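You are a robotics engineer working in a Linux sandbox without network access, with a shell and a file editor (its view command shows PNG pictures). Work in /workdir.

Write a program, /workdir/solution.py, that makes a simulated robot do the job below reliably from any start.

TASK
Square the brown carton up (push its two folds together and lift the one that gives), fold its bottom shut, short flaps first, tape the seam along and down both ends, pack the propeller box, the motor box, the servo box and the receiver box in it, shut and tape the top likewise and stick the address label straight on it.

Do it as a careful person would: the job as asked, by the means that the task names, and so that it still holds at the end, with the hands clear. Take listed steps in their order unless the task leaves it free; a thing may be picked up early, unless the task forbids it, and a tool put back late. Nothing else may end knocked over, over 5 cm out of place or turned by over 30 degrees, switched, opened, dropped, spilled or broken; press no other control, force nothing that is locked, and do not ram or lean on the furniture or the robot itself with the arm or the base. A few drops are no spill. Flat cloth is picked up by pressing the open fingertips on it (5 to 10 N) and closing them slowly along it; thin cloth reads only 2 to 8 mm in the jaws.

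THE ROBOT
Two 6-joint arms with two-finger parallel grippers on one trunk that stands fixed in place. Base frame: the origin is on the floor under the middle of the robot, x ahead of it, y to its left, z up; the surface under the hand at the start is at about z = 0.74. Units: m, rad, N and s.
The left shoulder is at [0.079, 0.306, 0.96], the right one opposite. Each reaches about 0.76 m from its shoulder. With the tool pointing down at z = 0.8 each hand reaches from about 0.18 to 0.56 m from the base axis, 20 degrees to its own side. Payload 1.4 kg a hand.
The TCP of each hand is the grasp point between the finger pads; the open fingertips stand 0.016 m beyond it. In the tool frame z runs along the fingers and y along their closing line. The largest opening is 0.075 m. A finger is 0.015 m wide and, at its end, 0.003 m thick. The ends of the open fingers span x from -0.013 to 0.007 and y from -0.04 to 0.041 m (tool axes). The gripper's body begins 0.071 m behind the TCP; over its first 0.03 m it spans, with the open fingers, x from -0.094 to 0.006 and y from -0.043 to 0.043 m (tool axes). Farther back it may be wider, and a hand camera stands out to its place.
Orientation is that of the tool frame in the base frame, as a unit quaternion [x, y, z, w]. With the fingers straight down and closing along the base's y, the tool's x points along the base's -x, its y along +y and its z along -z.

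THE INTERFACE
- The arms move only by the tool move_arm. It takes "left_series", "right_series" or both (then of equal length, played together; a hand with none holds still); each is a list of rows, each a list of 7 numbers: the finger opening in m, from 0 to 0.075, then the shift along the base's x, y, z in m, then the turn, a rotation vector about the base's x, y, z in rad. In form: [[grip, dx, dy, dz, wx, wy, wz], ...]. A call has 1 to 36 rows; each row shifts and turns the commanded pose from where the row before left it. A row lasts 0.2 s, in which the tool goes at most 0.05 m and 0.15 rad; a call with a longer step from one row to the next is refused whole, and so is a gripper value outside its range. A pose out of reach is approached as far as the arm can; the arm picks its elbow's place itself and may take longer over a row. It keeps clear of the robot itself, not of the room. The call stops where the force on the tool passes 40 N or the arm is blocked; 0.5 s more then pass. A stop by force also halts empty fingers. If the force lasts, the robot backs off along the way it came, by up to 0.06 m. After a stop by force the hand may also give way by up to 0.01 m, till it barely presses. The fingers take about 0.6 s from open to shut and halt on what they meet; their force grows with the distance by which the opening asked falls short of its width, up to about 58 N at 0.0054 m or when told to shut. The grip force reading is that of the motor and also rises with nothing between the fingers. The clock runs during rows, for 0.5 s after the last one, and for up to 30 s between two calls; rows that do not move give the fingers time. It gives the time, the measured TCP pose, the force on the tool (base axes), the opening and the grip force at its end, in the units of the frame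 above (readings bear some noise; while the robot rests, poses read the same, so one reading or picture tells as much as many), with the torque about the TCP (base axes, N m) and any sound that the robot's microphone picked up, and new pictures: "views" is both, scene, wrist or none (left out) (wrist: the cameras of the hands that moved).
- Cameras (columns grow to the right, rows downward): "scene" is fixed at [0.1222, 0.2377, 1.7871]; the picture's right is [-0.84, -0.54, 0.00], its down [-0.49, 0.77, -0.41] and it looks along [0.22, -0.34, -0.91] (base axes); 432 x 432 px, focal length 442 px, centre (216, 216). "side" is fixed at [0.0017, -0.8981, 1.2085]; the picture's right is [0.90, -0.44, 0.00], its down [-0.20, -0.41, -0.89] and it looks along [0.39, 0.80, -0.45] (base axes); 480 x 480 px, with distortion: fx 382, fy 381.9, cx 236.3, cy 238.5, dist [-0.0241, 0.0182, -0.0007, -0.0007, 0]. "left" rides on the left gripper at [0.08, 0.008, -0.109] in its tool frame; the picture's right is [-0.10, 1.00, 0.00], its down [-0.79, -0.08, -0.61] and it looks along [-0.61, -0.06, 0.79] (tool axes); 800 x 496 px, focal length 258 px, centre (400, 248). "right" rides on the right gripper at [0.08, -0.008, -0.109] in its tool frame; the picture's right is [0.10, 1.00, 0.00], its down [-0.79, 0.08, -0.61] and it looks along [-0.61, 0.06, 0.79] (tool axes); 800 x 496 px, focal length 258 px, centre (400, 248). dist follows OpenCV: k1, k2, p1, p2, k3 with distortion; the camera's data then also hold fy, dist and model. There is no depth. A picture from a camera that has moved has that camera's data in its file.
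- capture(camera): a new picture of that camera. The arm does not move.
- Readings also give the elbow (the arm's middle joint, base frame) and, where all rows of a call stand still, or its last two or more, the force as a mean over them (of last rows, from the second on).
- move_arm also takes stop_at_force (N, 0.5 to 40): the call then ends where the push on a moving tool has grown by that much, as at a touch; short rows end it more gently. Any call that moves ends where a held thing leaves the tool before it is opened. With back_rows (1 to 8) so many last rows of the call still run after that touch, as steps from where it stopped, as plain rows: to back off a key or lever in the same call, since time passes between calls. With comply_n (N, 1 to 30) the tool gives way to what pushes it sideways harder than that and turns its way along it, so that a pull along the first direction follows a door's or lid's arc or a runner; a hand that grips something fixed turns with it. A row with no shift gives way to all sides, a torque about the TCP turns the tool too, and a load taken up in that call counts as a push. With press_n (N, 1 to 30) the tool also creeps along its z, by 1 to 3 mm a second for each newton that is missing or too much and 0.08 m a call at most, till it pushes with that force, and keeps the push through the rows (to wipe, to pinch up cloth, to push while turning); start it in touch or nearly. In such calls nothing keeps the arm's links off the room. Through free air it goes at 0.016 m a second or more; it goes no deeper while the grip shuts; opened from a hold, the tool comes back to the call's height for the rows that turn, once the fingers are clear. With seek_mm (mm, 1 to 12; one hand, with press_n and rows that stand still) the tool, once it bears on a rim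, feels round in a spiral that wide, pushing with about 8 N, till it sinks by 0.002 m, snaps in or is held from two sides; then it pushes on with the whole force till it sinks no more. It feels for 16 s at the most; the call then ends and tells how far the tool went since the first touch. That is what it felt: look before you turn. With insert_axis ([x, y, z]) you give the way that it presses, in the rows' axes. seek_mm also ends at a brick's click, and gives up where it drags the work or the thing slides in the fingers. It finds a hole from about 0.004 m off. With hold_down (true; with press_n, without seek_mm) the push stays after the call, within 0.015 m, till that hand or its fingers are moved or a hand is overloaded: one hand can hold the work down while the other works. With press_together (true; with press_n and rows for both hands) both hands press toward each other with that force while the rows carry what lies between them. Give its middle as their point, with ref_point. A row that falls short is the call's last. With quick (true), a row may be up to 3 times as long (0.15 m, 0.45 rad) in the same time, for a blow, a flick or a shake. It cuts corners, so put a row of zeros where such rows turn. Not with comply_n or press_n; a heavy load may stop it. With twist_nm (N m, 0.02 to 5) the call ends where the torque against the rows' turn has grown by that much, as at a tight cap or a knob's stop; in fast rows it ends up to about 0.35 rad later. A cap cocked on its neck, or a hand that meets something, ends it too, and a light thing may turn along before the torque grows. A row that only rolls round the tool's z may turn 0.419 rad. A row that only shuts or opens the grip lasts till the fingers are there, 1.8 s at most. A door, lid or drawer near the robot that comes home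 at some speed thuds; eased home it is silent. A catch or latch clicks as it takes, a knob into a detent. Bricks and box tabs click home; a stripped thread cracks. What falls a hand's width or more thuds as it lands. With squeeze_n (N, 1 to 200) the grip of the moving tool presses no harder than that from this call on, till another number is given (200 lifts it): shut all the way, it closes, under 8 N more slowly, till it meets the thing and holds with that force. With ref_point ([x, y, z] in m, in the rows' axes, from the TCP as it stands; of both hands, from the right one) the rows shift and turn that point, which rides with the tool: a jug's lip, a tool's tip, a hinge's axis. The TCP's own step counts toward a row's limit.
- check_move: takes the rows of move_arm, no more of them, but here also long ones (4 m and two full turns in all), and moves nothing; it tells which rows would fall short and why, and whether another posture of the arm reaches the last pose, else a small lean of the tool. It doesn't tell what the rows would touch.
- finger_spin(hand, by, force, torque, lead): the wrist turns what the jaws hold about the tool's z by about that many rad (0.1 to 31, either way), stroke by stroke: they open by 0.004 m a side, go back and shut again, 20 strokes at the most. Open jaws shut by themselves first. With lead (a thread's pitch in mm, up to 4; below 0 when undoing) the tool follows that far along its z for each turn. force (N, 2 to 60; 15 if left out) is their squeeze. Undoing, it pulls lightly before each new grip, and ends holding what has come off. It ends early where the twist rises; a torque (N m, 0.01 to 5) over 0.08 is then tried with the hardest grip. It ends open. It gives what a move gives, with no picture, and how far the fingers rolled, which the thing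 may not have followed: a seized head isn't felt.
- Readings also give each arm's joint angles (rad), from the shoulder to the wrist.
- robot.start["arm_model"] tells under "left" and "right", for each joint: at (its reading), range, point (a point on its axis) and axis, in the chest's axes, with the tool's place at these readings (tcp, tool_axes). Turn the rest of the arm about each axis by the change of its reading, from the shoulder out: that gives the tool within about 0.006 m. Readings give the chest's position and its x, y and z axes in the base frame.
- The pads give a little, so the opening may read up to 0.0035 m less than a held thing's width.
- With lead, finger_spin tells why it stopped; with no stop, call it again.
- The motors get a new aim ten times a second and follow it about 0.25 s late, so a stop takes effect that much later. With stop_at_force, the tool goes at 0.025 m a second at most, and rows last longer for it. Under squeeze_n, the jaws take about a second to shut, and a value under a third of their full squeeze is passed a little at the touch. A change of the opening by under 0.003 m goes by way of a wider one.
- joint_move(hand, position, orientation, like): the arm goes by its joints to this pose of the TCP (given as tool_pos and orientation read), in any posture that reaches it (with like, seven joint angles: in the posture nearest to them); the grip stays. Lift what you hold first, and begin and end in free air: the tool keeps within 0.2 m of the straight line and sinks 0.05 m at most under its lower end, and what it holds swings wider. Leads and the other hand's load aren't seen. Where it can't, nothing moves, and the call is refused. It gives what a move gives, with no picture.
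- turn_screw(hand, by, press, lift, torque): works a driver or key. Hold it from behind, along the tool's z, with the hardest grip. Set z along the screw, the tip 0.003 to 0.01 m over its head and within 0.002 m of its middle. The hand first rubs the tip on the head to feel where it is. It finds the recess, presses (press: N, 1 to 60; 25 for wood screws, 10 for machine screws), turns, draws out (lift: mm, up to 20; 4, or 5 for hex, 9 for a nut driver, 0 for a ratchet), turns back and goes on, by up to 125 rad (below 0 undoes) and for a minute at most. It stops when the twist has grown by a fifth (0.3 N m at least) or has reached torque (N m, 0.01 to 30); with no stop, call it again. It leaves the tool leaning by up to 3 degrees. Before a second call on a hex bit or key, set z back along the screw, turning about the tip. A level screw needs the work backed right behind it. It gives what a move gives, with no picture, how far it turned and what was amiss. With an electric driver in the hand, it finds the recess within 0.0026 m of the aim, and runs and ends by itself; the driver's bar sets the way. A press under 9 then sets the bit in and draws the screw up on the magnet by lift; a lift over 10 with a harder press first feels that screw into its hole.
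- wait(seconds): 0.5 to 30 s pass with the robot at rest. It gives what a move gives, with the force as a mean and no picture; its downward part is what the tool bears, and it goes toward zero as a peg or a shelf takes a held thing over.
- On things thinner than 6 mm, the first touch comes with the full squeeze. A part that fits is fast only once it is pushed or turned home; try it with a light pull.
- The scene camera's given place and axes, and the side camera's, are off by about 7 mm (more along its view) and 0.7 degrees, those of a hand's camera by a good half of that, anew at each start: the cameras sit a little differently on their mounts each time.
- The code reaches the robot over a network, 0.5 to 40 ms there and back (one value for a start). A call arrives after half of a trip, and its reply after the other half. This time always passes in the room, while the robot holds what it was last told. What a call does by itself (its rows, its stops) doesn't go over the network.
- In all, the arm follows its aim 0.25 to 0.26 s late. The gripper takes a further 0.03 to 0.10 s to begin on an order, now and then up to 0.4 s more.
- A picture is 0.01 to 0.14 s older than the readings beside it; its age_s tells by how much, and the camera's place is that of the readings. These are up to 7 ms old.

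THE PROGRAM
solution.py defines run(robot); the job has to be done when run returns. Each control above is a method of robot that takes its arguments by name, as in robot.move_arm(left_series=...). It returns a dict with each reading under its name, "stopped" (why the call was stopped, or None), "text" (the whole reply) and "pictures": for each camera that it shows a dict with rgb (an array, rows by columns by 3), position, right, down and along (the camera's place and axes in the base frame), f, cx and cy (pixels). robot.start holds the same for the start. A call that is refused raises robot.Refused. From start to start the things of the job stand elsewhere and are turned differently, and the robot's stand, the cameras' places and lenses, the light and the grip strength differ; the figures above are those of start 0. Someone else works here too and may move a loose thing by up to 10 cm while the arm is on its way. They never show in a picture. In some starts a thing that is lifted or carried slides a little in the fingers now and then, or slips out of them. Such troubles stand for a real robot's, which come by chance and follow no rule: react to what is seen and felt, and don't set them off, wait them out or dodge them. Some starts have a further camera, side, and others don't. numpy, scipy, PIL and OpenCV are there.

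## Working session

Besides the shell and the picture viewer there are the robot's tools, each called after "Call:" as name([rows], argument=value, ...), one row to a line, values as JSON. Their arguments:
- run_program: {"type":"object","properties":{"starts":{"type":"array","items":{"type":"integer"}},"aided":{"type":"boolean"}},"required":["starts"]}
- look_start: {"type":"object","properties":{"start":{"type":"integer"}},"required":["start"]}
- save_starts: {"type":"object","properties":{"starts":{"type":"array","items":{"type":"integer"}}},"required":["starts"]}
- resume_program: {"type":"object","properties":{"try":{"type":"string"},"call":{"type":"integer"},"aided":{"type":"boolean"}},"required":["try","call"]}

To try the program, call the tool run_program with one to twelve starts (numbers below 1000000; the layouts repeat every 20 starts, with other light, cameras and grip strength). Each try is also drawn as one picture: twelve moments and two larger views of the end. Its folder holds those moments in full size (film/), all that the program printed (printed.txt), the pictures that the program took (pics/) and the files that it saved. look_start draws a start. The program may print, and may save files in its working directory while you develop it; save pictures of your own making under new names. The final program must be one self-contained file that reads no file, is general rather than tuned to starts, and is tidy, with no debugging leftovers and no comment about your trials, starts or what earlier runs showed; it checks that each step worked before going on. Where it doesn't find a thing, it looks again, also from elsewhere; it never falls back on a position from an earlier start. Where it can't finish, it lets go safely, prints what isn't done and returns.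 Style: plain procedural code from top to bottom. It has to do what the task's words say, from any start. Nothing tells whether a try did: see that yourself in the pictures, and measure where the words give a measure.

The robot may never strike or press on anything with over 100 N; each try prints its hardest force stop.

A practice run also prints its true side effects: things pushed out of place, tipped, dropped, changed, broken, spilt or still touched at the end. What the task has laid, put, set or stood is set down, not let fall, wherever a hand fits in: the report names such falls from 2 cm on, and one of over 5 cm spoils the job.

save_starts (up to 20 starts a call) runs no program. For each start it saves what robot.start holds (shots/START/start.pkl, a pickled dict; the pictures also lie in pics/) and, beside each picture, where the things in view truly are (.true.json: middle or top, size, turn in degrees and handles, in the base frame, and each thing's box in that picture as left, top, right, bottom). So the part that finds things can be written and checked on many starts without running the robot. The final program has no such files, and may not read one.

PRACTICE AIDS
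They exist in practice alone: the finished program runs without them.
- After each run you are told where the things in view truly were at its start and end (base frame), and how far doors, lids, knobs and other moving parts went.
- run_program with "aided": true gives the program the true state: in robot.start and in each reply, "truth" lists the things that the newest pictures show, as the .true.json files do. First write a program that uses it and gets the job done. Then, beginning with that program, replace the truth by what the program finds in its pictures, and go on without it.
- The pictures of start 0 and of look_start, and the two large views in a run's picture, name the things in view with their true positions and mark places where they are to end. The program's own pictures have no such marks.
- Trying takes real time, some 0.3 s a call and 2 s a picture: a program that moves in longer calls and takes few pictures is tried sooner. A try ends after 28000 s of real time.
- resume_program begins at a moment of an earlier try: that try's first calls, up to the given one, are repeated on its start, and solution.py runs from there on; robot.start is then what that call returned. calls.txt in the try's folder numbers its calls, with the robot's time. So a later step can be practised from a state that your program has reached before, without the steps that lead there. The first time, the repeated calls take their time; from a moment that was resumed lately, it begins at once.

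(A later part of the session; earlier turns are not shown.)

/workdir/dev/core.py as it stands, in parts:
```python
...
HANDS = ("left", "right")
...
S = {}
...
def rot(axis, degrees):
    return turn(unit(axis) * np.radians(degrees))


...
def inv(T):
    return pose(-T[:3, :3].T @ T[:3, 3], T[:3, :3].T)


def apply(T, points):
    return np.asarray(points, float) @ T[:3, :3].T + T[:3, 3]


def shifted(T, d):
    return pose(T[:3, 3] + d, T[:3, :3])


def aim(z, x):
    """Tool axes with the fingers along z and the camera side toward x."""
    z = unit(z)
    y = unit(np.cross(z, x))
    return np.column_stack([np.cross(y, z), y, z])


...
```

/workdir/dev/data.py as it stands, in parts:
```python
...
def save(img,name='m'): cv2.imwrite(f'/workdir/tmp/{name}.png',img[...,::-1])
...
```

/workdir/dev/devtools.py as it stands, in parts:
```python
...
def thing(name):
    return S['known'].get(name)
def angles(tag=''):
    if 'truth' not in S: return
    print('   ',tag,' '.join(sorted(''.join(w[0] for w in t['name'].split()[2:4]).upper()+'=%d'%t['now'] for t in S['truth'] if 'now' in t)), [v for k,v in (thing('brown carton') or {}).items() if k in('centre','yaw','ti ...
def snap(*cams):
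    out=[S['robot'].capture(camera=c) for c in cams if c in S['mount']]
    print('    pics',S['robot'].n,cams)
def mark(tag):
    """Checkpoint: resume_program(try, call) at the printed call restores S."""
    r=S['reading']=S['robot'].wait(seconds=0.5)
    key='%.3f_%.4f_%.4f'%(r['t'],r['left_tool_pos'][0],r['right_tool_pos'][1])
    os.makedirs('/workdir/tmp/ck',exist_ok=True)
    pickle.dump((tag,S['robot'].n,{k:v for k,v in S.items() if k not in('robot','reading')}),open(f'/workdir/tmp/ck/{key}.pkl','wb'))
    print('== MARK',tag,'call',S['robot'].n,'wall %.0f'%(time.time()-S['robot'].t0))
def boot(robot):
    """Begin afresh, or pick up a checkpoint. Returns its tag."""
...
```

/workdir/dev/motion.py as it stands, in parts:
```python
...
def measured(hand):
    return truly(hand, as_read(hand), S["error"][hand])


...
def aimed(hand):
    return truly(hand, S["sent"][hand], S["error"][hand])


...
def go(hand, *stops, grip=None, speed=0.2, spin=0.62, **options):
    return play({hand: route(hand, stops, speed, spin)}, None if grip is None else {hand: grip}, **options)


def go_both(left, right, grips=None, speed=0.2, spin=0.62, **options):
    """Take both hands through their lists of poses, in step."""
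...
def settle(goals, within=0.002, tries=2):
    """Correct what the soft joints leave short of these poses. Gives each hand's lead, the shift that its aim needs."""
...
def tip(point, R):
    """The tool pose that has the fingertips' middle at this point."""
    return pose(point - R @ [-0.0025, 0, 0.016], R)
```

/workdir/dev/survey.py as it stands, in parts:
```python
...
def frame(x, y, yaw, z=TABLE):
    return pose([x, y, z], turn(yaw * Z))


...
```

View /workdir/tmp/m.png

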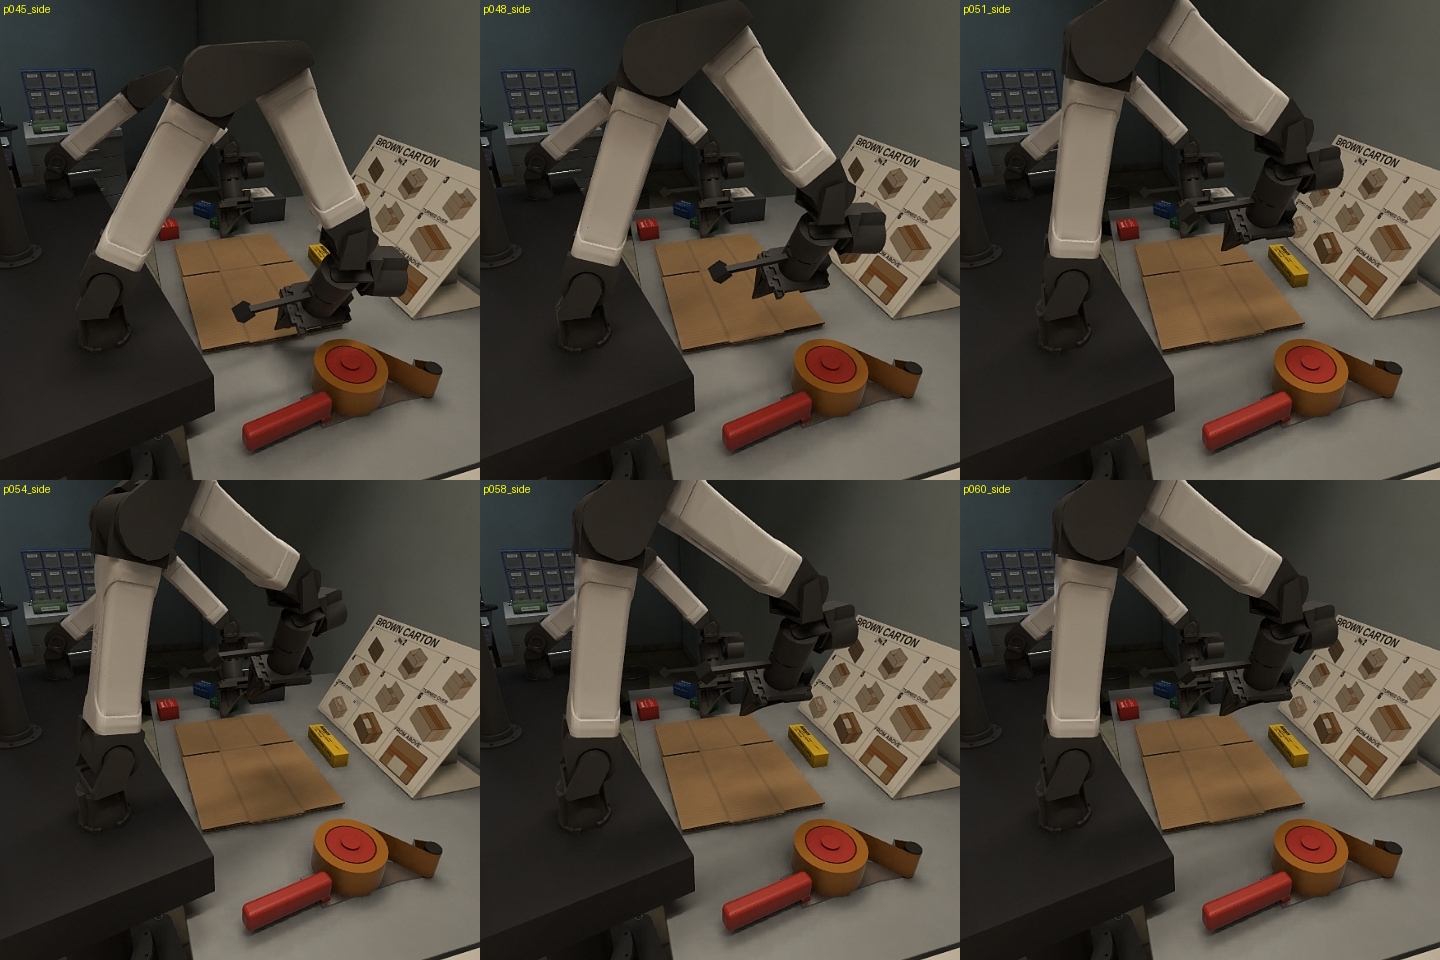

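```bash
cd /workdir; cat >> dev/devtools.py <<'EOF'
def wall(tag='',cam='scene'):
    snap(cam); angles(tag)
EOF
cat > solution.py <<'EOF'
import sys; sys.path.insert(0,'/workdir/dev')
from devtools import *
from survey import *
def run(robot):
    boot(robot); K=frame(*S['place']); c,a=K[:3,0],K[:3,1]
    RL=rot(c,-30)@aim(-Z,-c); RR=rot(c,30)@aim(-Z,-c)
    P=lambda y,z:apply(K,[0,y,z])
    for y in (-0.205,-0.197,-0.19,-0.183):
        go_both([aimed('left')],[tip(P(y,0.003),RR)],speed=0.03); wall(cam='side')
    hinge=-0.028
    def arc(d,r=0.155): return tip(P(hinge-r*np.cos(np.radians(d)),0.003+r*np.sin(np.radians(d))),RR)
    for ds in ([3,6],[10,15],[20,25,30],[40,50,60],[70,80,90]):
        go_both([aimed('left')]*len(ds),[arc(d) for d in ds],speed=0.04); wall(cam='side')
    mark('square')
    go('right',shifted(aimed('right'),-0.07*a),speed=0.03); wall(cam='side')
    S['robot'].wait(seconds=3); wall(cam='side')
EOF
```

```text
(no output)
```

Call:
resume_program(try="008_start2", call=43, aided=true)

```text
start 2: the program ran to its end; ended at 101 s after 23 calls; force stops 0; side effects: none; picture: runs/009_start2/film.png
truly, at the start (base frame, m): brown carton middle [0.401, -0.038, 0.742], turned -103.0 degrees; propeller box middle [0.577, -0.165, 0.757], turned -105.0 degrees; brown carton inside top [0.357, -0.029, 0.828], turned -103.0 degrees; motor box middle [0.305, 0.18, 0.76], turned 82.0 degrees; servo box middle [0.456, 0.267, 0.758], turned -66.0 degrees; receiver box middle [0.465, 0.155, 0.753], turned 115.0 degrees; address label middle [0.581, 0.193, 0.815], turned -103.0 degrees; brown carton back bottom flap middle [0.272, -0.184, 0.752], turned to 0.0 degrees (shut 90.0, open 0.0); brown carton back wall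 middle [0.364, -0.204, 0.752], turned to 178.0 degrees (shut 90.0, open 0.0); brown carton front bottom flap middle [0.309, -0.018, 0.742], turned to 0.0 degrees (shut 90.0, open 0.0); brown carton right bottom flap middle [0.268, -0.219, 0.745], turned to -0.0 degrees (shut 90.0, open 0.0); brown carton left bottom flap middle [0.321, 0.016, 0.749], turned to 0.0 degrees (shut 90.0, open 0.0); brown carton right wall middle [0.356, -0.239, 0.745], turned to 2.0 degrees (shut 90.0, open 0.0); brown carton left wall middle [0.409, -0.004, 0.749], turned to 2.0 degrees (shut 90.0, open 0.0); brown carton back top flap middle [0.455, -0.225, 0.752], turned to 0.0 degrees (shut 90.0, open 0.0); brown carton front top flap middle [0.493, -0.059, 0.742], turned to 0.0 degrees (shut 90.0, open 0.0)
truly, at the end (base frame, m): brown carton middle [0.403, 0.004, 0.742], turned -106.0 degrees; propeller box middle [0.577, -0.165, 0.757], turned -105.0 degrees; brown carton inside top [0.36, 0.016, 0.829], turned -106.0 degrees; motor box middle [0.305, 0.183, 0.76], turned 83.0 degrees; servo box middle [0.456, 0.267, 0.758], turned -66.0 degrees; receiver box middle [0.469, 0.178, 0.753], turned 114.0 degrees; address label middle [0.584, 0.196, 0.815], turned -108.0 degrees; brown carton left wall middle [0.412, 0.038, 0.749], turned to 2.0 degrees (shut 90.0, open 0.0); brown carton left bottom flap middle [0.326, 0.062, 0.748], turned to 0.4 degrees (shut 90.0, open 0.0); brown carton left top flap middle [0.499, 0.014, 0.748], turned to 0.4 degrees (shut 90.0, open 0.0); brown carton front bottom flap middle [0.312, 0.03, 0.742], turned to -0.0 degrees (shut 90.0, open 0.0); brown carton front top flap middle [0.493, -0.021, 0.742], turned to -0.0 degrees (shut 90.0,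 open 0.0); label feeder middle [0.607, 0.187, 0.777], turned -103.0 degrees; brown carton right wall middle [0.347, -0.193, 0.745], turned to 2.0 degrees (shut 90.0, open 0.0); red tape gun middle [0.341, -0.46, 0.769], turned -3.0 degrees; brown carton right top flap middle [0.434, -0.217, 0.745], turned to 0.0 degrees (shut 90.0, open 0.0)
truly, parts that move: brown carton back bottom flap turns from 90 (shut) to 0 (open) degrees: 0 at the start, 0 to 0 on the way, 0 at the end; brown carton back wall turns from 90 (shut) to 0 (open) degrees: 178 at the start, 177.8 to 178 on the way, 177.8 at the end; brown carton front bottom flap turns from 90 (shut) to 0 (open) degrees: 0 at the start, 0 to 0 on the way, -0 at the end; brown carton right bottom flap turns from 90 (shut) to 0 (open) degrees: -0 at the start, -0 to -0 on the way, -0 at the end; brown carton left bottom flap turns from 90 (shut) to 0 (open) degrees: 0 at the start, 0 to 0.4 on the way, 0.4 at the end; brown carton right wall turns from 90 (shut) to 0 (open) degrees: 2 at the start, 2 to 2.2 on the way, 2 at the end; brown carton left wall turns from 90 (shut) to 0 (open) degrees: 2 at the start, 2 to 2.2 on the way, 2 at the end; brown carton back top flap turns from 90 (shut) to 0 (open) degrees: 0 at the start, 0 to 0 on the way, 0 at the end
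```

```bash
cd /workdir; cat > dev/L <<'EOF'
#!/bin/bash
d=$(ls -d /workdir/runs/${1:-*}* | tail -1); grep -v "^left True\|^right True\|^    pics" $d/log.txt | cut -c1-260
EOF
chmod +x dev/L; dev/L; python dev/mont.py L 4 360 side:100,100,460,400
```

```text
checkpoint distance 0.34000000000000385
#44 t=79.9 L p=[0.429 0.097 0.756] e=[-1  3  0] a=0.8 F=[1 0 1] g=0.0001 R p=[ 0.332 -0.331  0.756] e=[-2 -2 -1] a=0.6 F=[ 1 -3  0] g=0.0001 
     BB=0 BT=0 BW=178 LB=0 LT=0 LW=2 RB=0 RW=2 [[0.401, -0.037, 0.742], -103.0, 0]
#46 t=80.9 L p=[0.429 0.097 0.756] e=[-1  3  0] a=0.8 F=[0 2 2] g=0.0001 R p=[ 0.333 -0.325  0.755] e=[-3 -3 -2] a=0.9 F=[ 1 -2 -1] g=0.0001 
     BB=0 BW=178 FB=0 LB=0 LT=0 LW=2 RB=0 RW=2 [[0.403, -0.031, 0.742], -103.0, 0]
#48 t=81.9 L p=[0.43  0.097 0.756] e=[0 3 0] a=0.8 F=[0 1 1] g=0.0001 R p=[ 0.334 -0.322  0.754] e=[-3 -7 -2] a=1.8 F=[ 0 -6  1] g=0.0001 
     BB=0 BW=178 FB=0 LB=0 LT=0 LW=2 RB=0 RW=2 [[0.404, -0.029, 0.742], -103.0, 0]
#50 t=82.9 L p=[0.43  0.098 0.756] e=[0 4 0] a=0.8 F=[1 3 2] g=0.0001 R p=[ 0.335 -0.32   0.753] e=[ -4 -12  -4] a=3.2 F=[-1 -9  4] g=0.0001 
     BB=0 BW=178 FB=0 LB=0 LT=0 LW=2 RB=0 RW=2 [[0.404, -0.028, 0.742], -103.0, 0]
#52 t=84.3 L p=[0.43  0.098 0.756] e=[0 4 0] a=1.1 F=[1 3 2] g=0.0001 R p=[ 0.338 -0.319  0.765] e=[ -1 -12  -8] a=3.6 F=[-1 -3 -2] g=0.0001 
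     BB=0 BW=178 FB=0 LB=0 LT=0 LW=2 RB=0 RW=2 [[0.405, -0.028, 0.745], -102.0, 2]
#54 t=85.8 L p=[0.431 0.1   0.755] e=[ 0  6 -1] a=1.7 F=[1 3 3] g=0.0001 R p=[ 0.34  -0.316  0.79 ] e=[  0 -13  -7] a=3.8 F=[-1 -6 -2] g=0.0001 
     BB=0 BW=178 FB=0 LB=0 LT=0 LW=2 RB=0 RW=2 [[0.406, -0.025, 0.752], -102.0, 5]
#56 t=87.7 L p=[0.43  0.102 0.755] e=[ 0  8 -1] a=1.9 F=[2 6 4] g=0.0001 R p=[ 0.342 -0.307  0.824] e=[ -1 -20 -10] a=6.3 F=[-2 -9  0] g=0.0001 
     BB=0 BW=178 FB=0 LB=0 LT=0 LW=2 RB=0 RT=0 RW=2 [[0.407, -0.022, 0.762], -102.0, 10]
#58 t=90.7 L p=[0.432 0.112 0.753] e=[ 1 18 -3] a=4.4 F=[ 3 11 10] g=0.0001 R p=[ 0.346 -0.279  0.874] e=[ -9 -47 -17] a=14.8 F=[ -4 -23   5] g=0.0001 
     BW=178 FB=0 FT=0 LB=0 LT=0 LW=2 RB=0 RT=0 RW=2 [[0.408, -0.007, 0.776], -102.0, 17]
#60 t=93.9 L p=[0.434 0.129 0.752] e=[ 4 35 -4] a=8.6 F=[1 4 6] g=0.0001 R p=[ 0.328 -0.253  0.892] e=[-44 -97 -20] a=28.9 F=[-1 -3  1] g=0.0001  STOP row 12 (right hand): the arm was blocked (hand on something outside)
     BW=177 FB=0 FT=0 LB=0 LT=0 LW=2 RB=0 RT=0 RW=2 [[0.404, 0.012, 0.781], -106.0, 19]
#62 t=95.0 
== MARK square call 62 wall 21
#63 t=97.9 R p=[ 0.318 -0.316  0.891] e=[ 5  6 -1] a=1.9 F=[2 0 0] g=0.0001 
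     FB=0 FT=0 LB=0 LT=0 LW=2 RT=0 RW=2 [[0.403, 0.004, 0.742], -106.0, 0]
#65 t=101.5 
     FB=0 FT=0 LB=0 LT=0 LW=2 RT=0 RW=2 [[0.403, 0.004, 0.742], -106.0, 0]
(1440, 900)
```

View /workdir/tmp/m.png

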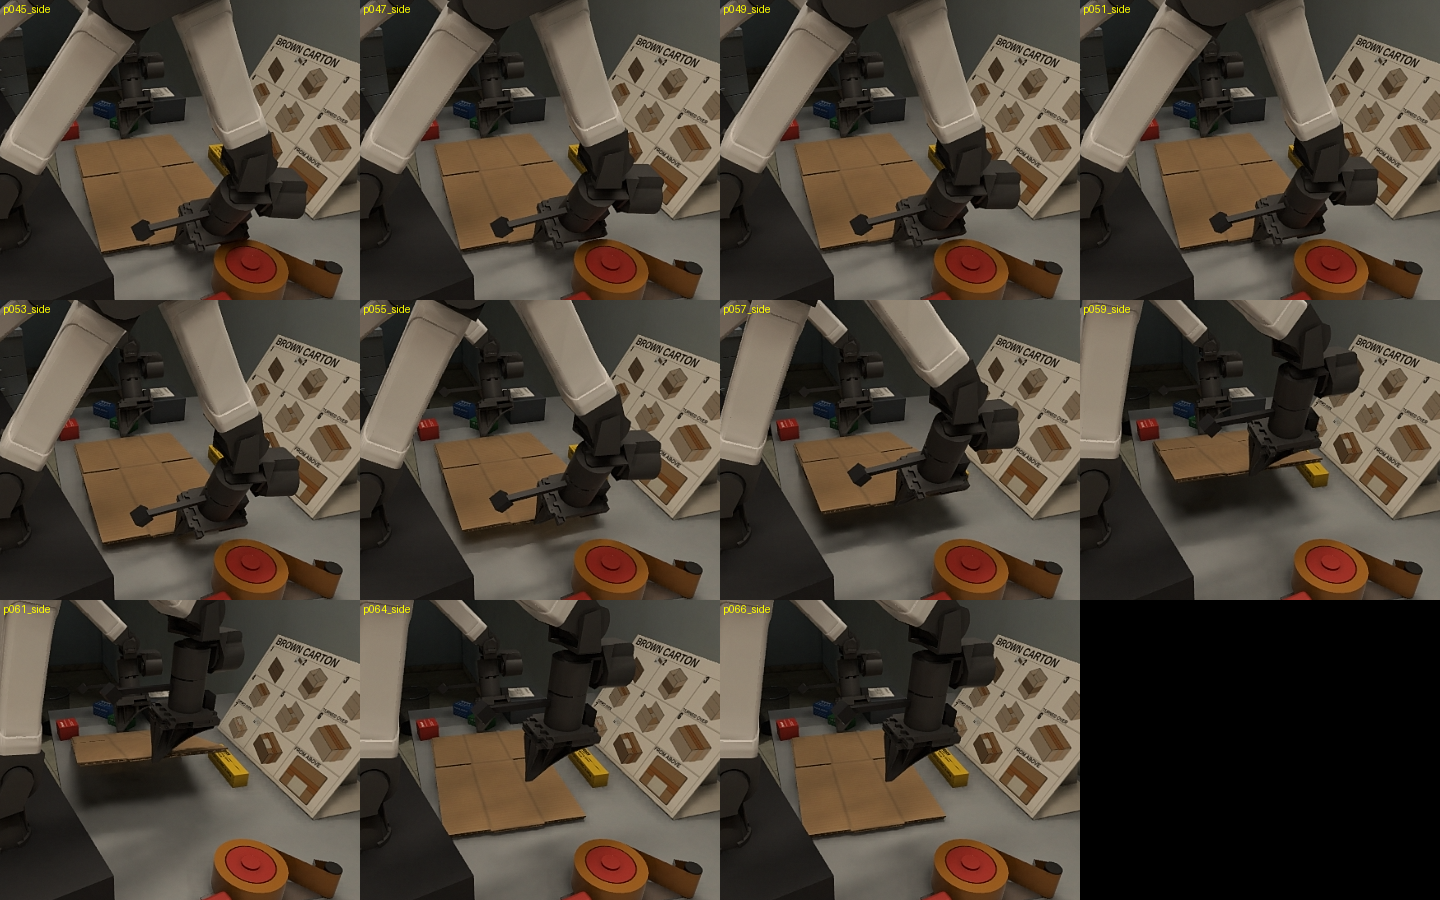

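```bash
cd /workdir; cat > solution.py <<'EOF'
import sys; sys.path.insert(0,'/workdir/dev')
from devtools import *
from survey import *
def run(robot):
    boot(robot); K=frame(*S['place']); c,a=K[:3,0],K[:3,1]
    RL=rot(c,-42)@aim(-Z,-c); RR=rot(c,42)@aim(-Z,-c)
    P=lambda y,z:apply(K,[0,y,z])
    def st(tag):
        snap('scene'); print('      ',tag,thing('brown carton left wall')['now'],thing('brown carton')['centre'],thing('brown carton')['tilt'],[np.round(apply(inv(K)@measured(h),[-0.0025,0,0.016])*1e3,1) for h in HANDS])
    for zl,zr in ((0.002,0.009),(0.002,0.012),(0.002,0.006)):
        G={'left':tip(P(0.212,zl),RL),'right':tip(P(-0.222,zr),RR)}
        go_both([G['left']],[G['right']],speed=0.05); lead=settle(G,0.001)
        for push,up in ((0,0),(0.008,0),(0.016,0.002),(0.024,0.005),(0.024,0.012),(0.024,0.02)):
            go_both([shifted(tip(P(0.21-push,zl),RL),lead['left'])],[shifted(tip(P(-0.205+push,zr+up),RR),lead['right'])],speed=0.03); st((zl,zr,push,up))
            if up==0.005: snap('left','right')
        if thing('brown carton left wall')['now']>4: break
        go_both([aimed('left')],[tip(P(-0.19,0.012),RR)],speed=0.03)
EOF
```

```text
(no output)
```

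Call:
resume_program(try="008_start2", call=43, aided=true)

```text
start 2: the program ran to its end; ended at 110 s after 54 calls; force stops 0; side effects: parcel left is still touched; parcel right is still touched; picture: runs/010_start2/film.png
truly, at the start (base frame, m): brown carton middle [0.401, -0.038, 0.742], turned -103.0 degrees; propeller box middle [0.577, -0.165, 0.757], turned -105.0 degrees; brown carton inside top [0.357, -0.029, 0.828], turned -103.0 degrees; motor box middle [0.305, 0.18, 0.76], turned 82.0 degrees; servo box middle [0.456, 0.267, 0.758], turned -66.0 degrees; receiver box middle [0.465, 0.155, 0.753], turned 115.0 degrees; address label middle [0.581, 0.193, 0.815], turned -103.0 degrees; brown carton back bottom flap middle [0.272, -0.184, 0.752], turned to 0.0 degrees (shut 90.0, open 0.0); brown carton back wall middle [0.364, -0.204, 0.752], turned to 178.0 degrees (shut 90.0, open 0.0); brown carton front bottom flap middle [0.309, -0.018, 0.742], turned to 0.0 degrees (shut 90.0, open 0.0); brown carton right bottom flap middle [0.268, -0.219, 0.745], turned to -0.0 degrees (shut 90.0, open 0.0); brown carton left bottom flap middle [0.321, 0.016, 0.749], turned to 0.0 degrees (shut 90.0, open 0.0); brown carton right wall middle [0.356, -0.239, 0.745], turned to 2.0 degrees (shut 90.0, open 0.0); brown carton left wall middle [0.409, -0.004, 0.749], turned to 2.0 degrees (shut 90.0, open 0.0); brown carton back top flap middle [0.455, -0.225, 0.752], turned to 0.0 degrees (shut 90.0, open 0.0); brown carton front top flap middle [0.493, -0.059, 0.742], turned to 0.0 degrees (shut 90.0, open 0.0)
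truly, at the end (base frame, m): brown carton middle [0.406, -0.043, 0.742], turned -101.0 degrees; propeller box middle [0.577, -0.165, 0.757], turned -105.0 degrees; brown carton inside top [0.362, -0.034, 0.829], turned -101.0 degrees; motor box middle [0.305, 0.18, 0.76], turned 82.0 degrees; servo box middle [0.456, 0.267, 0.758], turned -66.0 degrees; receiver box middle [0.465, 0.155, 0.753], turned 115.0 degrees; address label middle [0.581, 0.193, 0.815], turned -103.0 degrees; brown carton right wall middle [0.367, -0.244, 0.745], turned to 2.0 degrees (shut 90.0, open 0.0); brown carton left wall middle [0.412, -0.008, 0.749], turned to 2.0 degrees (shut 90.0, open 0.0); brown carton right bottom flap middle [0.278, -0.227, 0.745], turned to 0.0 degrees (shut 90.0, open 0.0); brown carton left bottom flap middle [0.324, 0.009, 0.749], turned to 0.0 degrees (shut 90.0, open 0.0); brown carton back wall middle [0.373, -0.209, 0.752], turned to 178.0 degrees (shut 90.0, open 0.0); brown carton left top flap middle [0.501, -0.025, 0.749], turned to 0.0 degrees (shut 90.0, open 0.0); brown carton back bottom flap middle [0.281, -0.192, 0.752], turned to 0.0 degrees (shut 90.0, open 0.0); brown carton front bottom flap middle [0.313, -0.025, 0.742], turned to 0.1 degrees (shut 90.0, open 0.0); red tape gun middle [0.335, -0.498, 0.769], turned -2.0 degrees
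truly, parts that move: brown carton back bottom flap turns from 90 (shut) to 0 (open) degrees: 0 at the start, 0 to 0 on the way, 0 at the end; brown carton back wall turns from 90 (shut) to 0 (open) degrees: 178 at the start, 177 to 178 on the way, 178 at the end; brown carton front bottom flap turns from 90 (shut) to 0 (open) degrees: 0 at the start, 0 to 0.1 on the way, 0.1 at the end; brown carton right bottom flap turns from 90 (shut) to 0 (open) degrees: -0 at the start, -0 to -0 on the way, 0 at the end; brown carton left bottom flap turns from 90 (shut) to 0 (open) degrees: 0 at the start, 0 to 0 on the way, 0 at the end; brown carton right wall turns from 90 (shut) to 0 (open) degrees: 2 at the start, 2 to 3 on the way, 2 at the end; brown carton left wall turns from 90 (shut) to 0 (open) degrees: 2 at the start, 2 to 3 on the way, 2 at the end; brown carton back top flap turns from 90 (shut) to 0 (open) degrees: 0 at the start, 0 to 0 on the way, 0 at the end
```

```bash
cd /workdir; dev/L | sed 's/g=0.000[01]//g; s/p=\[[^]]*\]//g'; python dev/mont.py L 3 500 left:250,170,550,350 
```

```text
checkpoint distance 0.34000000000000385
#44 t=80.0 L  e=[0 2 0] a=1.5 F=[-1  1  1]  R  e=[5 0 3] a=1.3 F=[0 2 7]  
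#45 t=80.8 L  e=[-2  2  0] a=1.2 F=[-4  1  2]  R  e=[9 1 6] a=2.7 F=[ 1  0 13]  
#46 t=81.6 L  e=[-2  1  0] a=0.5 F=[-1 -1  1]  R  e=[11  3  9] a=4.2 F=[ 3 -2 14]  
#47 t=82.7 L  e=[0 1 1] a=0.8 F=[-1  0  1]  R  e=[9 0 6] a=3.9 F=[ 1 -2 18]  
       (0.002, 0.009, 0, 0) 2.0 [0.401, -0.036, 0.742] 0 [array([  1.7, 208.8,   3. ]), array([   0.6, -206.2,    9.6])]
#49 t=83.7 L  e=[1 6 1] a=0.2 F=[6 8 6]  R  e=[ 7 -4  6] a=2.7 F=[  2 -12  19]  
       (0.002, 0.009, 0.008, 0) 2.0 [0.401, -0.035, 0.742] 0 [array([  1.6, 206.7,   3.3]), array([   0.1, -202.5,    9.1])]
#51 t=84.7 L  e=[ 2 12  3] a=1.1 F=[ 7 15 12]  R  e=[  5 -11   3] a=2.4 F=[  0 -19  19]  
       (0.002, 0.009, 0.016, 0.002) 2.0 [0.402, -0.035, 0.743] 1 [array([  1.3, 204.9,   4.9]), array([  -0.7, -201.6,    7.3])]
#53 t=85.7 L  e=[ 3 19  2] a=2.5 F=[ 7 21 17]  R  e=[  4 -17   1] a=3.8 F=[ -1 -26  26]  
       (0.002, 0.009, 0.024, 0.005) 2.0 [0.402, -0.035, 0.743] 1 [array([  1.1, 203.8,   3.2]), array([  -0.9, -200.3,    8. ])]
#57 t=86.8 L  e=[ 3 19  0] a=3.4 F=[ 5 18 13]  R  e=[  4 -17  -4] a=4.2 F=[ -2 -21  17]  
       (0.002, 0.009, 0.024, 0.012) 2.0 [0.402, -0.035, 0.742] 0 [array([  1.3, 204.2,   1.4]), array([  -0.9, -200.7,   10.2])]
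#59 t=87.8 L  e=[ 3 19  0] a=3.5 F=[ 5 19 16]  R  e=[  6 -18 -10] a=5.8 F=[  1 -14   5]  
       (0.002, 0.009, 0.024, 0.02) 2.0 [0.402, -0.035, 0.742] 0 [array([  1.2, 204.2,   1.3]), array([   1.8, -201.8,   12. ])]
#61 t=89.0 L  e=[ 3 19  0] a=3.5 F=[ 5 18 15]  R  e=[ -1 -12  -1] a=3.6 F=[ -2 -12  16]  
#62 t=90.3 L  e=[ 2  0 -1] a=0.8 F=[-4 -1  1]  R  e=[4 3 4] a=1.7 F=[-1  3  5]  
#63 t=91.2 L  e=[2 1 0] a=0.9 F=[-1  0  1]  R  e=[4 4 5] a=2.1 F=[0 2 4]  
#64 t=91.9 R  e=[4 4 5] a=2.4 F=[-1  4  6]  
#65 t=93.0 L  e=[-1  1 -1] a=0.6 F=[ 3 -1  0]  R  e=[ 2 -3  1] a=2.2 F=[ 0 -4  8]  
       (0.002, 0.012, 0, 0) 2.0 [0.4, -0.04, 0.742] 0 [array([ -3.6, 210.2,   1.3]), array([   0.1, -211.6,    8. ])]
#67 t=94.0 L  e=[-1  5 -3] a=0.8 F=[4 4 1]  R  e=[ 2 -6  0] a=2.2 F=[-2 -6  9]  
       (0.002, 0.012, 0.008, 0) 2.0 [0.4, -0.037, 0.742] 0 [array([ -4.4, 205.4,  -0.3]), array([   0. , -207.1,    6.3])]
#69 t=95.0 L  e=[ 1 11 -2] a=1.7 F=[ 5 11  6]  R  e=[  0 -12  -3] a=3.1 F=[ -1 -15  10]  
       (0.002, 0.012, 0.016, 0.002) 2.0 [0.401, -0.037, 0.742] 0 [array([ -3.9, 204. ,   0.2]), array([  -0.9, -205.7,    5. ])]
#71 t=96.0 L  e=[ 2 17 -3] a=3.1 F=[ 7 16  9]  R  e=[ -3 -18  -5] a=5.0 F=[ -2 -19  14]  
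       (0.002, 0.012, 0.024, 0.005) 2.0 [0.401, -0.037, 0.742] 0 [array([ -4.2, 203. ,  -1. ]), array([  -1.9, -204.5,    5.5])]
#75 t=97.1 L  e=[ 2 17 -3] a=3.3 F=[ 6 16 10]  R  e=[ -2 -19 -11] a=5.9 F=[ -2 -14   4]  
       (0.002, 0.012, 0.024, 0.012) 2.0 [0.401, -0.037, 0.742] 0 [array([ -4.3, 203. ,  -1.1]), array([  -0.6, -205.2,    6.7])]
#77 t=98.1 L  e=[ 1 16 -3] a=3.3 F=[ 6 14  8]  R  e=[  1 -20 -15] a=7.1 F=[ -1 -10  -2]  
       (0.002, 0.012, 0.024, 0.02) 3.0 [0.401, -0.038, 0.742] 0 [array([ -4.6, 202. ,  -1. ]), array([   2.1, -206.6,   10.7])]
#79 t=99.3 L  e=[ 1 16 -3] a=3.3 F=[ 4 14 11]  R  e=[ -2 -16  -7] a=5.5 F=[-2 -9  2]  
#80 t=100.6 L  e=[ 2  1 -1] a=0.7 F=[-5  0  1]  R  e=[3 0 1] a=1.0 F=[0 4 4]  
#81 t=101.5 L  e=[ 2  1 -1] a=1.1 F=[-2  0  1]  R  e=[6 1 3] a=1.9 F=[0 3 7]  
#82 t=102.2 R  e=[7 1 4] a=2.8 F=[1 3 5]  
#83 t=103.3 L  e=[ 0  2 -1] a=0.3 F=[2 0 0]  R  e=[-3 -1 -2] a=0.8 F=[ 1 -2 -2]  
       (0.002, 0.006, 0, 0) 2.0 [0.403, -0.039, 0.742] 0 [array([ -2. , 210.5,   2.1]), array([  -8.6, -208.4,    1.5])]
#85 t=104.3 L  e=[-1  5 -1] a=0.7 F=[4 6 2]  R  e=[-3 -6 -3] a=1.8 F=[ 0 -8  2]  
       (0.002, 0.006, 0.008, 0) 2.0 [0.403, -0.038, 0.742] 0 [array([ -3.3, 205.7,   1.6]), array([  -7.3, -205.4,   -0.4])]
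#87 t=105.3 L  e=[ 0 11 -2] a=1.7 F=[ 5 11  7]  R  e=[ -4 -12  -5] a=3.6 F=[ -2 -14   6]  
       (0.002, 0.006, 0.016, 0.002) 2.0 [0.403, -0.038, 0.742] 0 [array([ -3.8, 204.1,   0.8]), array([  -7.5, -204.2,   -0.4])]
#89 t=106.2 L  e=[ 1 18 -2] a=3.2 F=[ 5 16 12]  R  e=[ -6 -19  -8] a=5.8 F=[ -4 -18  10]  
       (0.002, 0.006, 0.024, 0.005) 2.0 [0.403, -0.038, 0.742] 0 [array([ -4.2, 202.8,   0.4]), array([  -7.5, -203.7,   -0.7])]
#93 t=107.4 L  e=[ 1 18 -2] a=3.2 F=[ 6 16 11]  R  e=[ -5 -19 -14] a=6.7 F=[ -2 -12  -1]  
       (0.002, 0.006, 0.024, 0.012) 2.0 [0.403, -0.038, 0.742] 0 [array([ -4.3, 202.8,   0.4]), array([  -6.9, -204.3,    0.3])]
#95 t=108.3 L  e=[ 1 16 -2] a=3.2 F=[ 6 14  9]  R  e=[  1 -22 -16] a=7.4 F=[ -2 -11  -3]  
       (0.002, 0.006, 0.024, 0.02) 2.0 [0.405, -0.04, 0.743] 1 [array([ -4.1, 201.6,   0.4]), array([  -0.1, -205.8,    5.9])]
#97 t=109.5 L  e=[ 1 15 -2] a=3.3 F=[ 4 11  8]  R  e=[  0 -18 -11] a=6.5 F=[-3 -7  4]  
(1500, 300)
```

```bash
cd /workdir; cat > solution.py <<'EOF'
import sys; sys.path.insert(0,'/workdir/dev')
from devtools import *
from survey import *
def run(robot):
    boot(robot); K=frame(*S['place']); c,a=K[:3,0],K[:3,1]
    RL=rot(c,-42)@aim(-Z,-c); RR=rot(c,27)@aim(-Z,-c)
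    P=lambda y,z:apply(K,[0,y,z])
    def st(tag):
        snap('scene'); print('      ',tag,thing('brown carton left wall')['now'],thing('brown carton')['centre'],thing('brown carton')['tilt'],[np.round(apply(inv(K)@measured(h),[-0.0025,0,0.016])*1e3,1) for h in HANDS])
    zl,zr=0.002,0.0105
    G={'left':tip(P(0.212,zl),RL),'right':tip(P(-0.218,zr),RR)}
    go_both([G['left']],[G['right']],speed=0.05); lead=settle(G,0.001)
    def both(d,push):
        t=np.radians(d)
        return [shifted(tip(P(0.21-push*0.5,zl),RL),lead['left'])],[shifted(tip(P(-0.035-0.17*np.cos(t)+push,zr+0.17*np.sin(t)-0.006),RR),lead['right']+push*0.4*Z)]
    for d,push in ((2,0.005),(2,0.02),(5,0.02),(8,0.02),(12,0.02),(20,0.012),(30,0.008),(40,0.005),(50,0.005),(60,0.005),(70,0.005),(80,0.005),(90,0.005)):
        go_both(*both(d,push),speed=0.04); st((d,push))
        if d==20 and thing('brown carton left wall')['now']<6: return
    snap('side'); mark('square')
    go('right',shifted(aimed('right'),-0.07*a),speed=0.03); st('back'); snap('side')
    S['robot'].wait(seconds=3); st('later')
EOF
```

```text
(no output)
```

Call:
resume_program(try="008_start2", call=43, aided=true)

```text
start 2: the program ran to its end; ended at 88 s after 15 calls; force stops 0; side effects: parcel left is still touched; picture: runs/011_start2/film.png
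truly, at the start (base frame, m): brown carton middle [0.401, -0.038, 0.742], turned -103.0 degrees; propeller box middle [0.577, -0.165, 0.757], turned -105.0 degrees; brown carton inside top [0.357, -0.029, 0.828], turned -103.0 degrees; motor box middle [0.305, 0.18, 0.76], turned 82.0 degrees; servo box middle [0.456, 0.267, 0.758], turned -66.0 degrees; receiver box middle [0.465, 0.155, 0.753], turned 115.0 degrees; address label middle [0.581, 0.193, 0.815], turned -103.0 degrees; brown carton back bottom flap middle [0.272, -0.184, 0.752], turned to 0.0 degrees (shut 90.0, open 0.0); brown carton back wall middle [0.364, -0.204, 0.752], turned to 178.0 degrees (shut 90.0, open 0.0); brown carton front bottom flap middle [0.309, -0.018, 0.742], turned to 0.0 degrees (shut 90.0, open 0.0); brown carton right bottom flap middle [0.268, -0.219, 0.745], turned to -0.0 degrees (shut 90.0, open 0.0); brown carton left bottom flap middle [0.321, 0.016, 0.749], turned to 0.0 degrees (shut 90.0, open 0.0); brown carton right wall middle [0.356, -0.239, 0.745], turned to 2.0 degrees (shut 90.0, open 0.0); brown carton left wall middle [0.409, -0.004, 0.749], turned to 2.0 degrees (shut 90.0, open 0.0); brown carton back top flap middle [0.455, -0.225, 0.752], turned to 0.0 degrees (shut 90.0, open 0.0); brown carton front top flap middle [0.493, -0.059, 0.742], turned to 0.0 degrees (shut 90.0, open 0.0)
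truly, at the end (base frame, m): brown carton middle [0.399, -0.045, 0.742], turned -102.0 degrees; propeller box middle [0.577, -0.165, 0.757], turned -105.0 degrees; brown carton inside top [0.356, -0.035, 0.828], turned -102.0 degrees; motor box middle [0.305, 0.18, 0.76], turned 82.0 degrees; servo box middle [0.456, 0.267, 0.758], turned -66.0 degrees; receiver box middle [0.465, 0.155, 0.753], turned 115.0 degrees; address label middle [0.581, 0.193, 0.815], turned -103.0 degrees; brown carton left wall middle [0.407, -0.011, 0.749], turned to 2.0 degrees (shut 90.0, open 0.0); brown carton right wall middle [0.355, -0.245, 0.745], turned to 2.0 degrees (shut 90.0, open 0.0); brown carton back wall middle [0.363, -0.211, 0.752], turned to 178.0 degrees (shut 90.0, open 0.0); brown carton left bottom flap middle [0.319, 0.009, 0.749], turned to 0.0 degrees (shut 90.0, open 0.0); brown carton right bottom flap middle [0.267, -0.226, 0.745], turned to -0.0 degrees (shut 90.0, open 0.0); brown carton left top flap middle [0.495, -0.03, 0.749], turned to 0.0 degrees (shut 90.0, open 0.0); brown carton right top flap middle [0.443, -0.265, 0.745], turned to -0.0 degrees (shut 90.0, open 0.0); brown carton back bottom flap middle [0.271, -0.191, 0.752], turned to 0.0 degrees (shut 90.0, open 0.0); brown carton back top flap middle [0.454, -0.231, 0.752], turned to 0.0 degrees (shut 90.0, open 0.0)
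truly, parts that move: brown carton back bottom flap turns from 90 (shut) to 0 (open) degrees: 0 at the start, 0 to 0 on the way, 0 at the end; brown carton back wall turns from 90 (shut) to 0 (open) degrees: 178 at the start, 178 to 178 on the way, 178 at the end; brown carton front bottom flap turns from 90 (shut) to 0 (open) degrees: 0 at the start, 0 to 0 on the way, 0 at the end; brown carton right bottom flap turns from 90 (shut) to 0 (open) degrees: -0 at the start, -0 to -0 on the way, -0 at the end; brown carton left bottom flap turns from 90 (shut) to 0 (open) degrees: 0 at the start, 0 to 0 on the way, 0 at the end; brown carton right wall turns from 90 (shut) to 0 (open) degrees: 2 at the start, 2 to 2 on the way, 2 at the end; brown carton left wall turns from 90 (shut) to 0 (open) degrees: 2 at the start, 2 to 2 on the way, 2 at the end; brown carton back top flap turns from 90 (shut) to 0 (open) degrees: 0 at the start, 0 to 0 on the way, 0 at the end
```

```bash
cd /workdir; dev/L | sed 's/g=0.000[01]//g; s/p=\[[^]]*\]//g; s/array//g'; python dev/mont.py L 3 480 side 
```

```text
checkpoint distance 0.34000000000000385
#44 t=79.9 L  e=[ 0  2 -1] a=1.6 F=[-2  1  0]  R  e=[ 1  0 -1] a=1.4 F=[ 2 -1  0]  
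#45 t=80.7 L  e=[-1  2  1] a=1.3 F=[-2  1  2]  R  e=[ 0  0 -2] a=0.8 F=[-1 -1 -2]  
#46 t=81.4 L  e=[-2  1  0] a=0.9 F=[-4  0  2]  R  e=[ 0 -1 -1] a=0.3 F=[ 0 -1 -2]  
#47 t=82.7 L  e=[-2  1  1] a=0.5 F=[-1  0  0]  R  e=[-3 -2 -1] a=0.7 F=[ 2 -2 -2]  
       (2, 0.005) 2.0 [0.401, -0.038, 0.742] 0 [([ -0.7, 206.3,   2. ]), ([  -1.9, -202.8,   13.1])]
#49 t=83.9 L  e=[-2  1  1] a=0.8 F=[3 1 1]  R  e=[-2 -3 -2] a=0.9 F=[ 2 -2 -2]  
       (2, 0.02) 2.0 [0.399, -0.045, 0.742] 0 [([ -0.9, 198.8,   2.5]), ([  -1.6, -188.7,   18.6])]
#51 t=84.9 L  e=[-2  1  1] a=0.8 F=[2 1 2]  R  e=[-1 -3 -3] a=0.9 F=[ 0 -1 -2]  
       (5, 0.02) 2.0 [0.399, -0.045, 0.742] 0 [([ -0.9, 198.6,   2.5]), ([   0.2, -187.5,   26.5])]
#53 t=85.9 L  e=[-2  1  1] a=0.8 F=[2 2 1]  R  e=[ 0 -3 -3] a=0.9 F=[ 1  0 -2]  
       (8, 0.02) 2.0 [0.399, -0.045, 0.742] 0 [([ -0.9, 198.5,   2.5]), ([   0.8, -186.2,   35.7])]
#55 t=86.8 L  e=[-2  1  1] a=0.8 F=[2 0 1]  R  e=[ 0 -3 -3] a=0.9 F=[ 1 -1 -2]  
       (12, 0.02) 2.0 [0.399, -0.045, 0.742] 0 [([ -0.9, 198.5,   2.5]), ([   0.8, -184.2,   46.6])]
#57 t=88.0 L  e=[-2 -1  1] a=0.8 F=[-1  0  1]  R  e=[ 0 -2 -3] a=0.8 F=[ 0  0 -2]  
       (20, 0.012) 2.0 [0.399, -0.045, 0.742] 0 [([ -0.4, 201. ,   2.2]), ([   0.7, -185.3,   66. ])]Traceback (most recent call last):
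    fh = fp.fileno()
         ^^^^^^^^^
AttributeError: '_idat' object has no attribute 'fileno'

During handling of the above exception, another exception occurred:

Traceback (most recent call last):
  File "/workdir/dev/mont.py", line 24, in <module>
    M.save('/workdir/tmp/m.png'); print(M.size)
    ~~~~~~^^^^^^^^^^^^^^^^^^^^^^
ValueError: cannot write empty image
```

```bash
cd /workdir; python - <<'EOF'
s=open('solution.py').read()
s=s.replace("zl,zr=0.002,0.0105","zl,zr=0.002,0.009").replace("lead['right']+push*0.4*Z","lead['right']+max(0,push-0.008)*0.3*Z").replace("((2,0.005),(2,0.02)","((2,0.008),(2,0.022)").replace("0.02),(8,0.02),(12,0.02)","0.022),(8,0.022),(12,0.02)")
open('solution.py','w').write(s)
EOF
```

```text
(no output)
```

Call:
resume_program(try="008_start2", call=43, aided=true)

```text
start 2: the program ran to its end; ended at 88 s after 15 calls; force stops 0; side effects: parcel right is still touched; parcel back is still touched; parcel left is still touched; picture: runs/012_start2/film.png
truly, at the start (base frame, m): brown carton middle [0.401, -0.038, 0.742], turned -103.0 degrees; propeller box middle [0.577, -0.165, 0.757], turned -105.0 degrees; brown carton inside top [0.357, -0.029, 0.828], turned -103.0 degrees; motor box middle [0.305, 0.18, 0.76], turned 82.0 degrees; servo box middle [0.456, 0.267, 0.758], turned -66.0 degrees; receiver box middle [0.465, 0.155, 0.753], turned 115.0 degrees; address label middle [0.581, 0.193, 0.815], turned -103.0 degrees; brown carton back bottom flap middle [0.272, -0.184, 0.752], turned to 0.0 degrees (shut 90.0, open 0.0); brown carton back wall middle [0.364, -0.204, 0.752], turned to 178.0 degrees (shut 90.0, open 0.0); brown carton front bottom flap middle [0.309, -0.018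, 0.742], turned to 0.0 degrees (shut 90.0, open 0.0); brown carton right bottom flap middle [0.268, -0.219, 0.745], turned to -0.0 degrees (shut 90.0, open 0.0); brown carton left bottom flap middle [0.321, 0.016, 0.749], turned to 0.0 degrees (shut 90.0, open 0.0); brown carton right wall middle [0.356, -0.239, 0.745], turned to 2.0 degrees (shut 90.0, open 0.0); brown carton left wall middle [0.409, -0.004, 0.749], turned to 2.0 degrees (shut 90.0, open 0.0); brown carton back top flap middle [0.455, -0.225, 0.752], turned to 0.0 degrees (shut 90.0, open 0.0); brown carton front top flap middle [0.493, -0.059, 0.742], turned to 0.0 degrees (shut 90.0, open 0.0)
truly, at the end (base frame, m): brown carton middle [0.403, -0.036, 0.755], turned -102.0 degrees; propeller box middle [0.577, -0.165, 0.757], turned -105.0 degrees; brown carton inside top [0.361, -0.017, 0.841], turned -102.0 degrees; motor box middle [0.305, 0.18, 0.76], turned 82.0 degrees; servo box middle [0.456, 0.267, 0.758], turned -66.0 degrees; receiver box middle [0.465, 0.155, 0.753], turned 115.0 degrees; address label middle [0.581, 0.193, 0.815], turned -103.0 degrees; brown carton left wall middle [0.41, -0.001, 0.758], turned to 2.0 degrees (shut 90.0, open 0.0); brown carton right wall middle [0.36, -0.235, 0.781], turned to 2.0 degrees (shut 90.0, open 0.0); brown carton right bottom flap middle [0.272, -0.216, 0.781], turned to -0.0 degrees (shut 90.0, open 0.0); brown carton back wall middle [0.368, -0.2, 0.784], turned to 178.0 degrees (shut 90.0, open 0.0); brown carton left bottom flap middle [0.322, 0.018, 0.758], turned to 0.0 degrees (shut 90.0, open 0.0); brown carton left top flap middle [0.498, -0.02, 0.758], turned to 0.0 degrees (shut 90.0, open 0.0); red tape gun middle [0.34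, -0.461, 0.769], turned -3.0 degrees; brown carton back bottom flap middle [0.276, -0.18, 0.784], turned to 0.0 degrees (shut 90.0, open 0.0); brown carton front bottom flap middle [0.311, -0.016, 0.755], turned to 0.0 degrees (shut 90.0, open 0.0)
truly, parts that move: brown carton back bottom flap turns from 90 (shut) to 0 (open) degrees: 0 at the start, 0 to 0 on the way, 0 at the end; brown carton back wall turns from 90 (shut) to 0 (open) degrees: 178 at the start, 178 to 178 on the way, 178 at the end; brown carton front bottom flap turns from 90 (shut) to 0 (open) degrees: 0 at the start, 0 to 0 on the way, 0 at the end; brown carton right bottom flap turns from 90 (shut) to 0 (open) degrees: -0 at the start, -0 to -0 on the way, -0 at the end; brown carton left bottom flap turns from 90 (shut) to 0 (open) degrees: 0 at the start, 0 to 0 on the way, 0 at the end; brown carton right wall turns from 90 (shut) to 0 (open) degrees: 2 at the start, 2 to 2 on the way, 2 at the end; brown carton left wall turns from 90 (shut) to 0 (open) degrees: 2 at the start, 2 to 2 on the way, 2 at the end; brown carton back top flap turns from 90 (shut) to 0 (open) degrees: 0 at the start, 0 to 0 on the way, 0 at the end
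```

```bash
cd /workdir; dev/L | sed 's/g=0.000[01]//g; s/p=\[[^]]*\]//g; s/array//g'; python dev/mont.py L 3 480 side 2>&1 | tail -1
```

```text
checkpoint distance 0.34000000000000385
#44 t=80.0 L  e=[0 2 0] a=1.5 F=[-1  1  1]  R  e=[ 1  0 -1] a=1.0 F=[ 0 -1  0]  
#45 t=80.8 L  e=[-2  2  0] a=1.2 F=[-4  1  2]  R  e=[ 1  0 -1] a=0.8 F=[-2  0 -1]  
#46 t=81.5 L  e=[-2  1  0] a=0.5 F=[-1 -1  1]  
#47 t=82.6 L  e=[-1  3  0] a=0.4 F=[3 3 1]  R  e=[-4 -8 -3] a=2.2 F=[ 1 -7  1]  
       (2, 0.008) 2.0 [0.401, -0.036, 0.742] 0 [([ -0. , 207.2,   2.1]), ([  -3.3, -206.1,    6.8])]
#49 t=83.6 L  e=[0 8 0] a=0.7 F=[ 3 10  7]  R  e=[ -6 -19  -7] a=5.8 F=[ -1 -12   3]  
       (2, 0.022) 2.0 [0.401, -0.036, 0.742] 0 [([  0.1, 205.5,   1.9]), ([  -3. , -204.4,    6.8])]
#51 t=84.6 L  e=[0 8 0] a=0.8 F=[3 9 5]  R  e=[ -5 -20 -10] a=6.2 F=[-2 -9 -2]  
       (5, 0.022) 2.0 [0.402, -0.036, 0.743] 1 [([  0.1, 205.5,   1.8]), ([  -1. , -204.4,   12.4])]
#53 t=85.6 L  e=[0 8 0] a=0.9 F=[ 1 10  7]  R  e=[ -4 -21 -10] a=6.5 F=[-2 -9 -2]  
       (8, 0.022) 2.0 [0.402, -0.036, 0.746] 2 [([  0.1, 205.7,   1.7]), ([  -0.2, -204. ,   20.8])]
#55 t=86.5 L  e=[0 8 0] a=0.9 F=[5 9 6]  R  e=[ -4 -20 -11] a=6.4 F=[-2 -8 -2]  
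       (12, 0.02) 2.0 [0.403, -0.036, 0.749] 3 [([  0.1, 205.9,   1.7]), ([  -0. , -203.4,   31.7])]
#57 t=87.7 L  e=[-1  5  0] a=0.9 F=[3 6 5]  R  e=[ -3 -17  -9] a=5.7 F=[-1 -6 -1]  
       (20, 0.012) 2.0 [0.403, -0.036, 0.755] 6 [([  0.1, 207. ,   1.7]), ([   0.3, -201.6,   54. ])]
ValueError: cannot write empty image
```

```bash
cd /workdir; ls runs/010_start2/p*left* runs/010_start2/p*right*; python dev/mont.py 8 2 800 41:300,220,500,330 42:300,220,500,330 ; cp tmp/m.png tmp/a.png; python dev/mont.py 10 2 800 73:300,220,500,330 74:300,220,500,330; python -c "
from PIL import Image; import numpy as np
a=np.vstack([np.array(Image.open('tmp/a.png')),np.array(Image.open('tmp/m.png'))]); Image.fromarray((255*(a/255.)**0.7).astype('uint8')).save('tmp/m.png')"
```

```text
runs/010_start2/p055_left.png
runs/010_start2/p056_right.png
runs/010_start2/p073_left.png
runs/010_start2/p074_right.png
runs/010_start2/p091_left.png
runs/010_start2/p092_right.png
(1600, 440)
(1600, 440)
```

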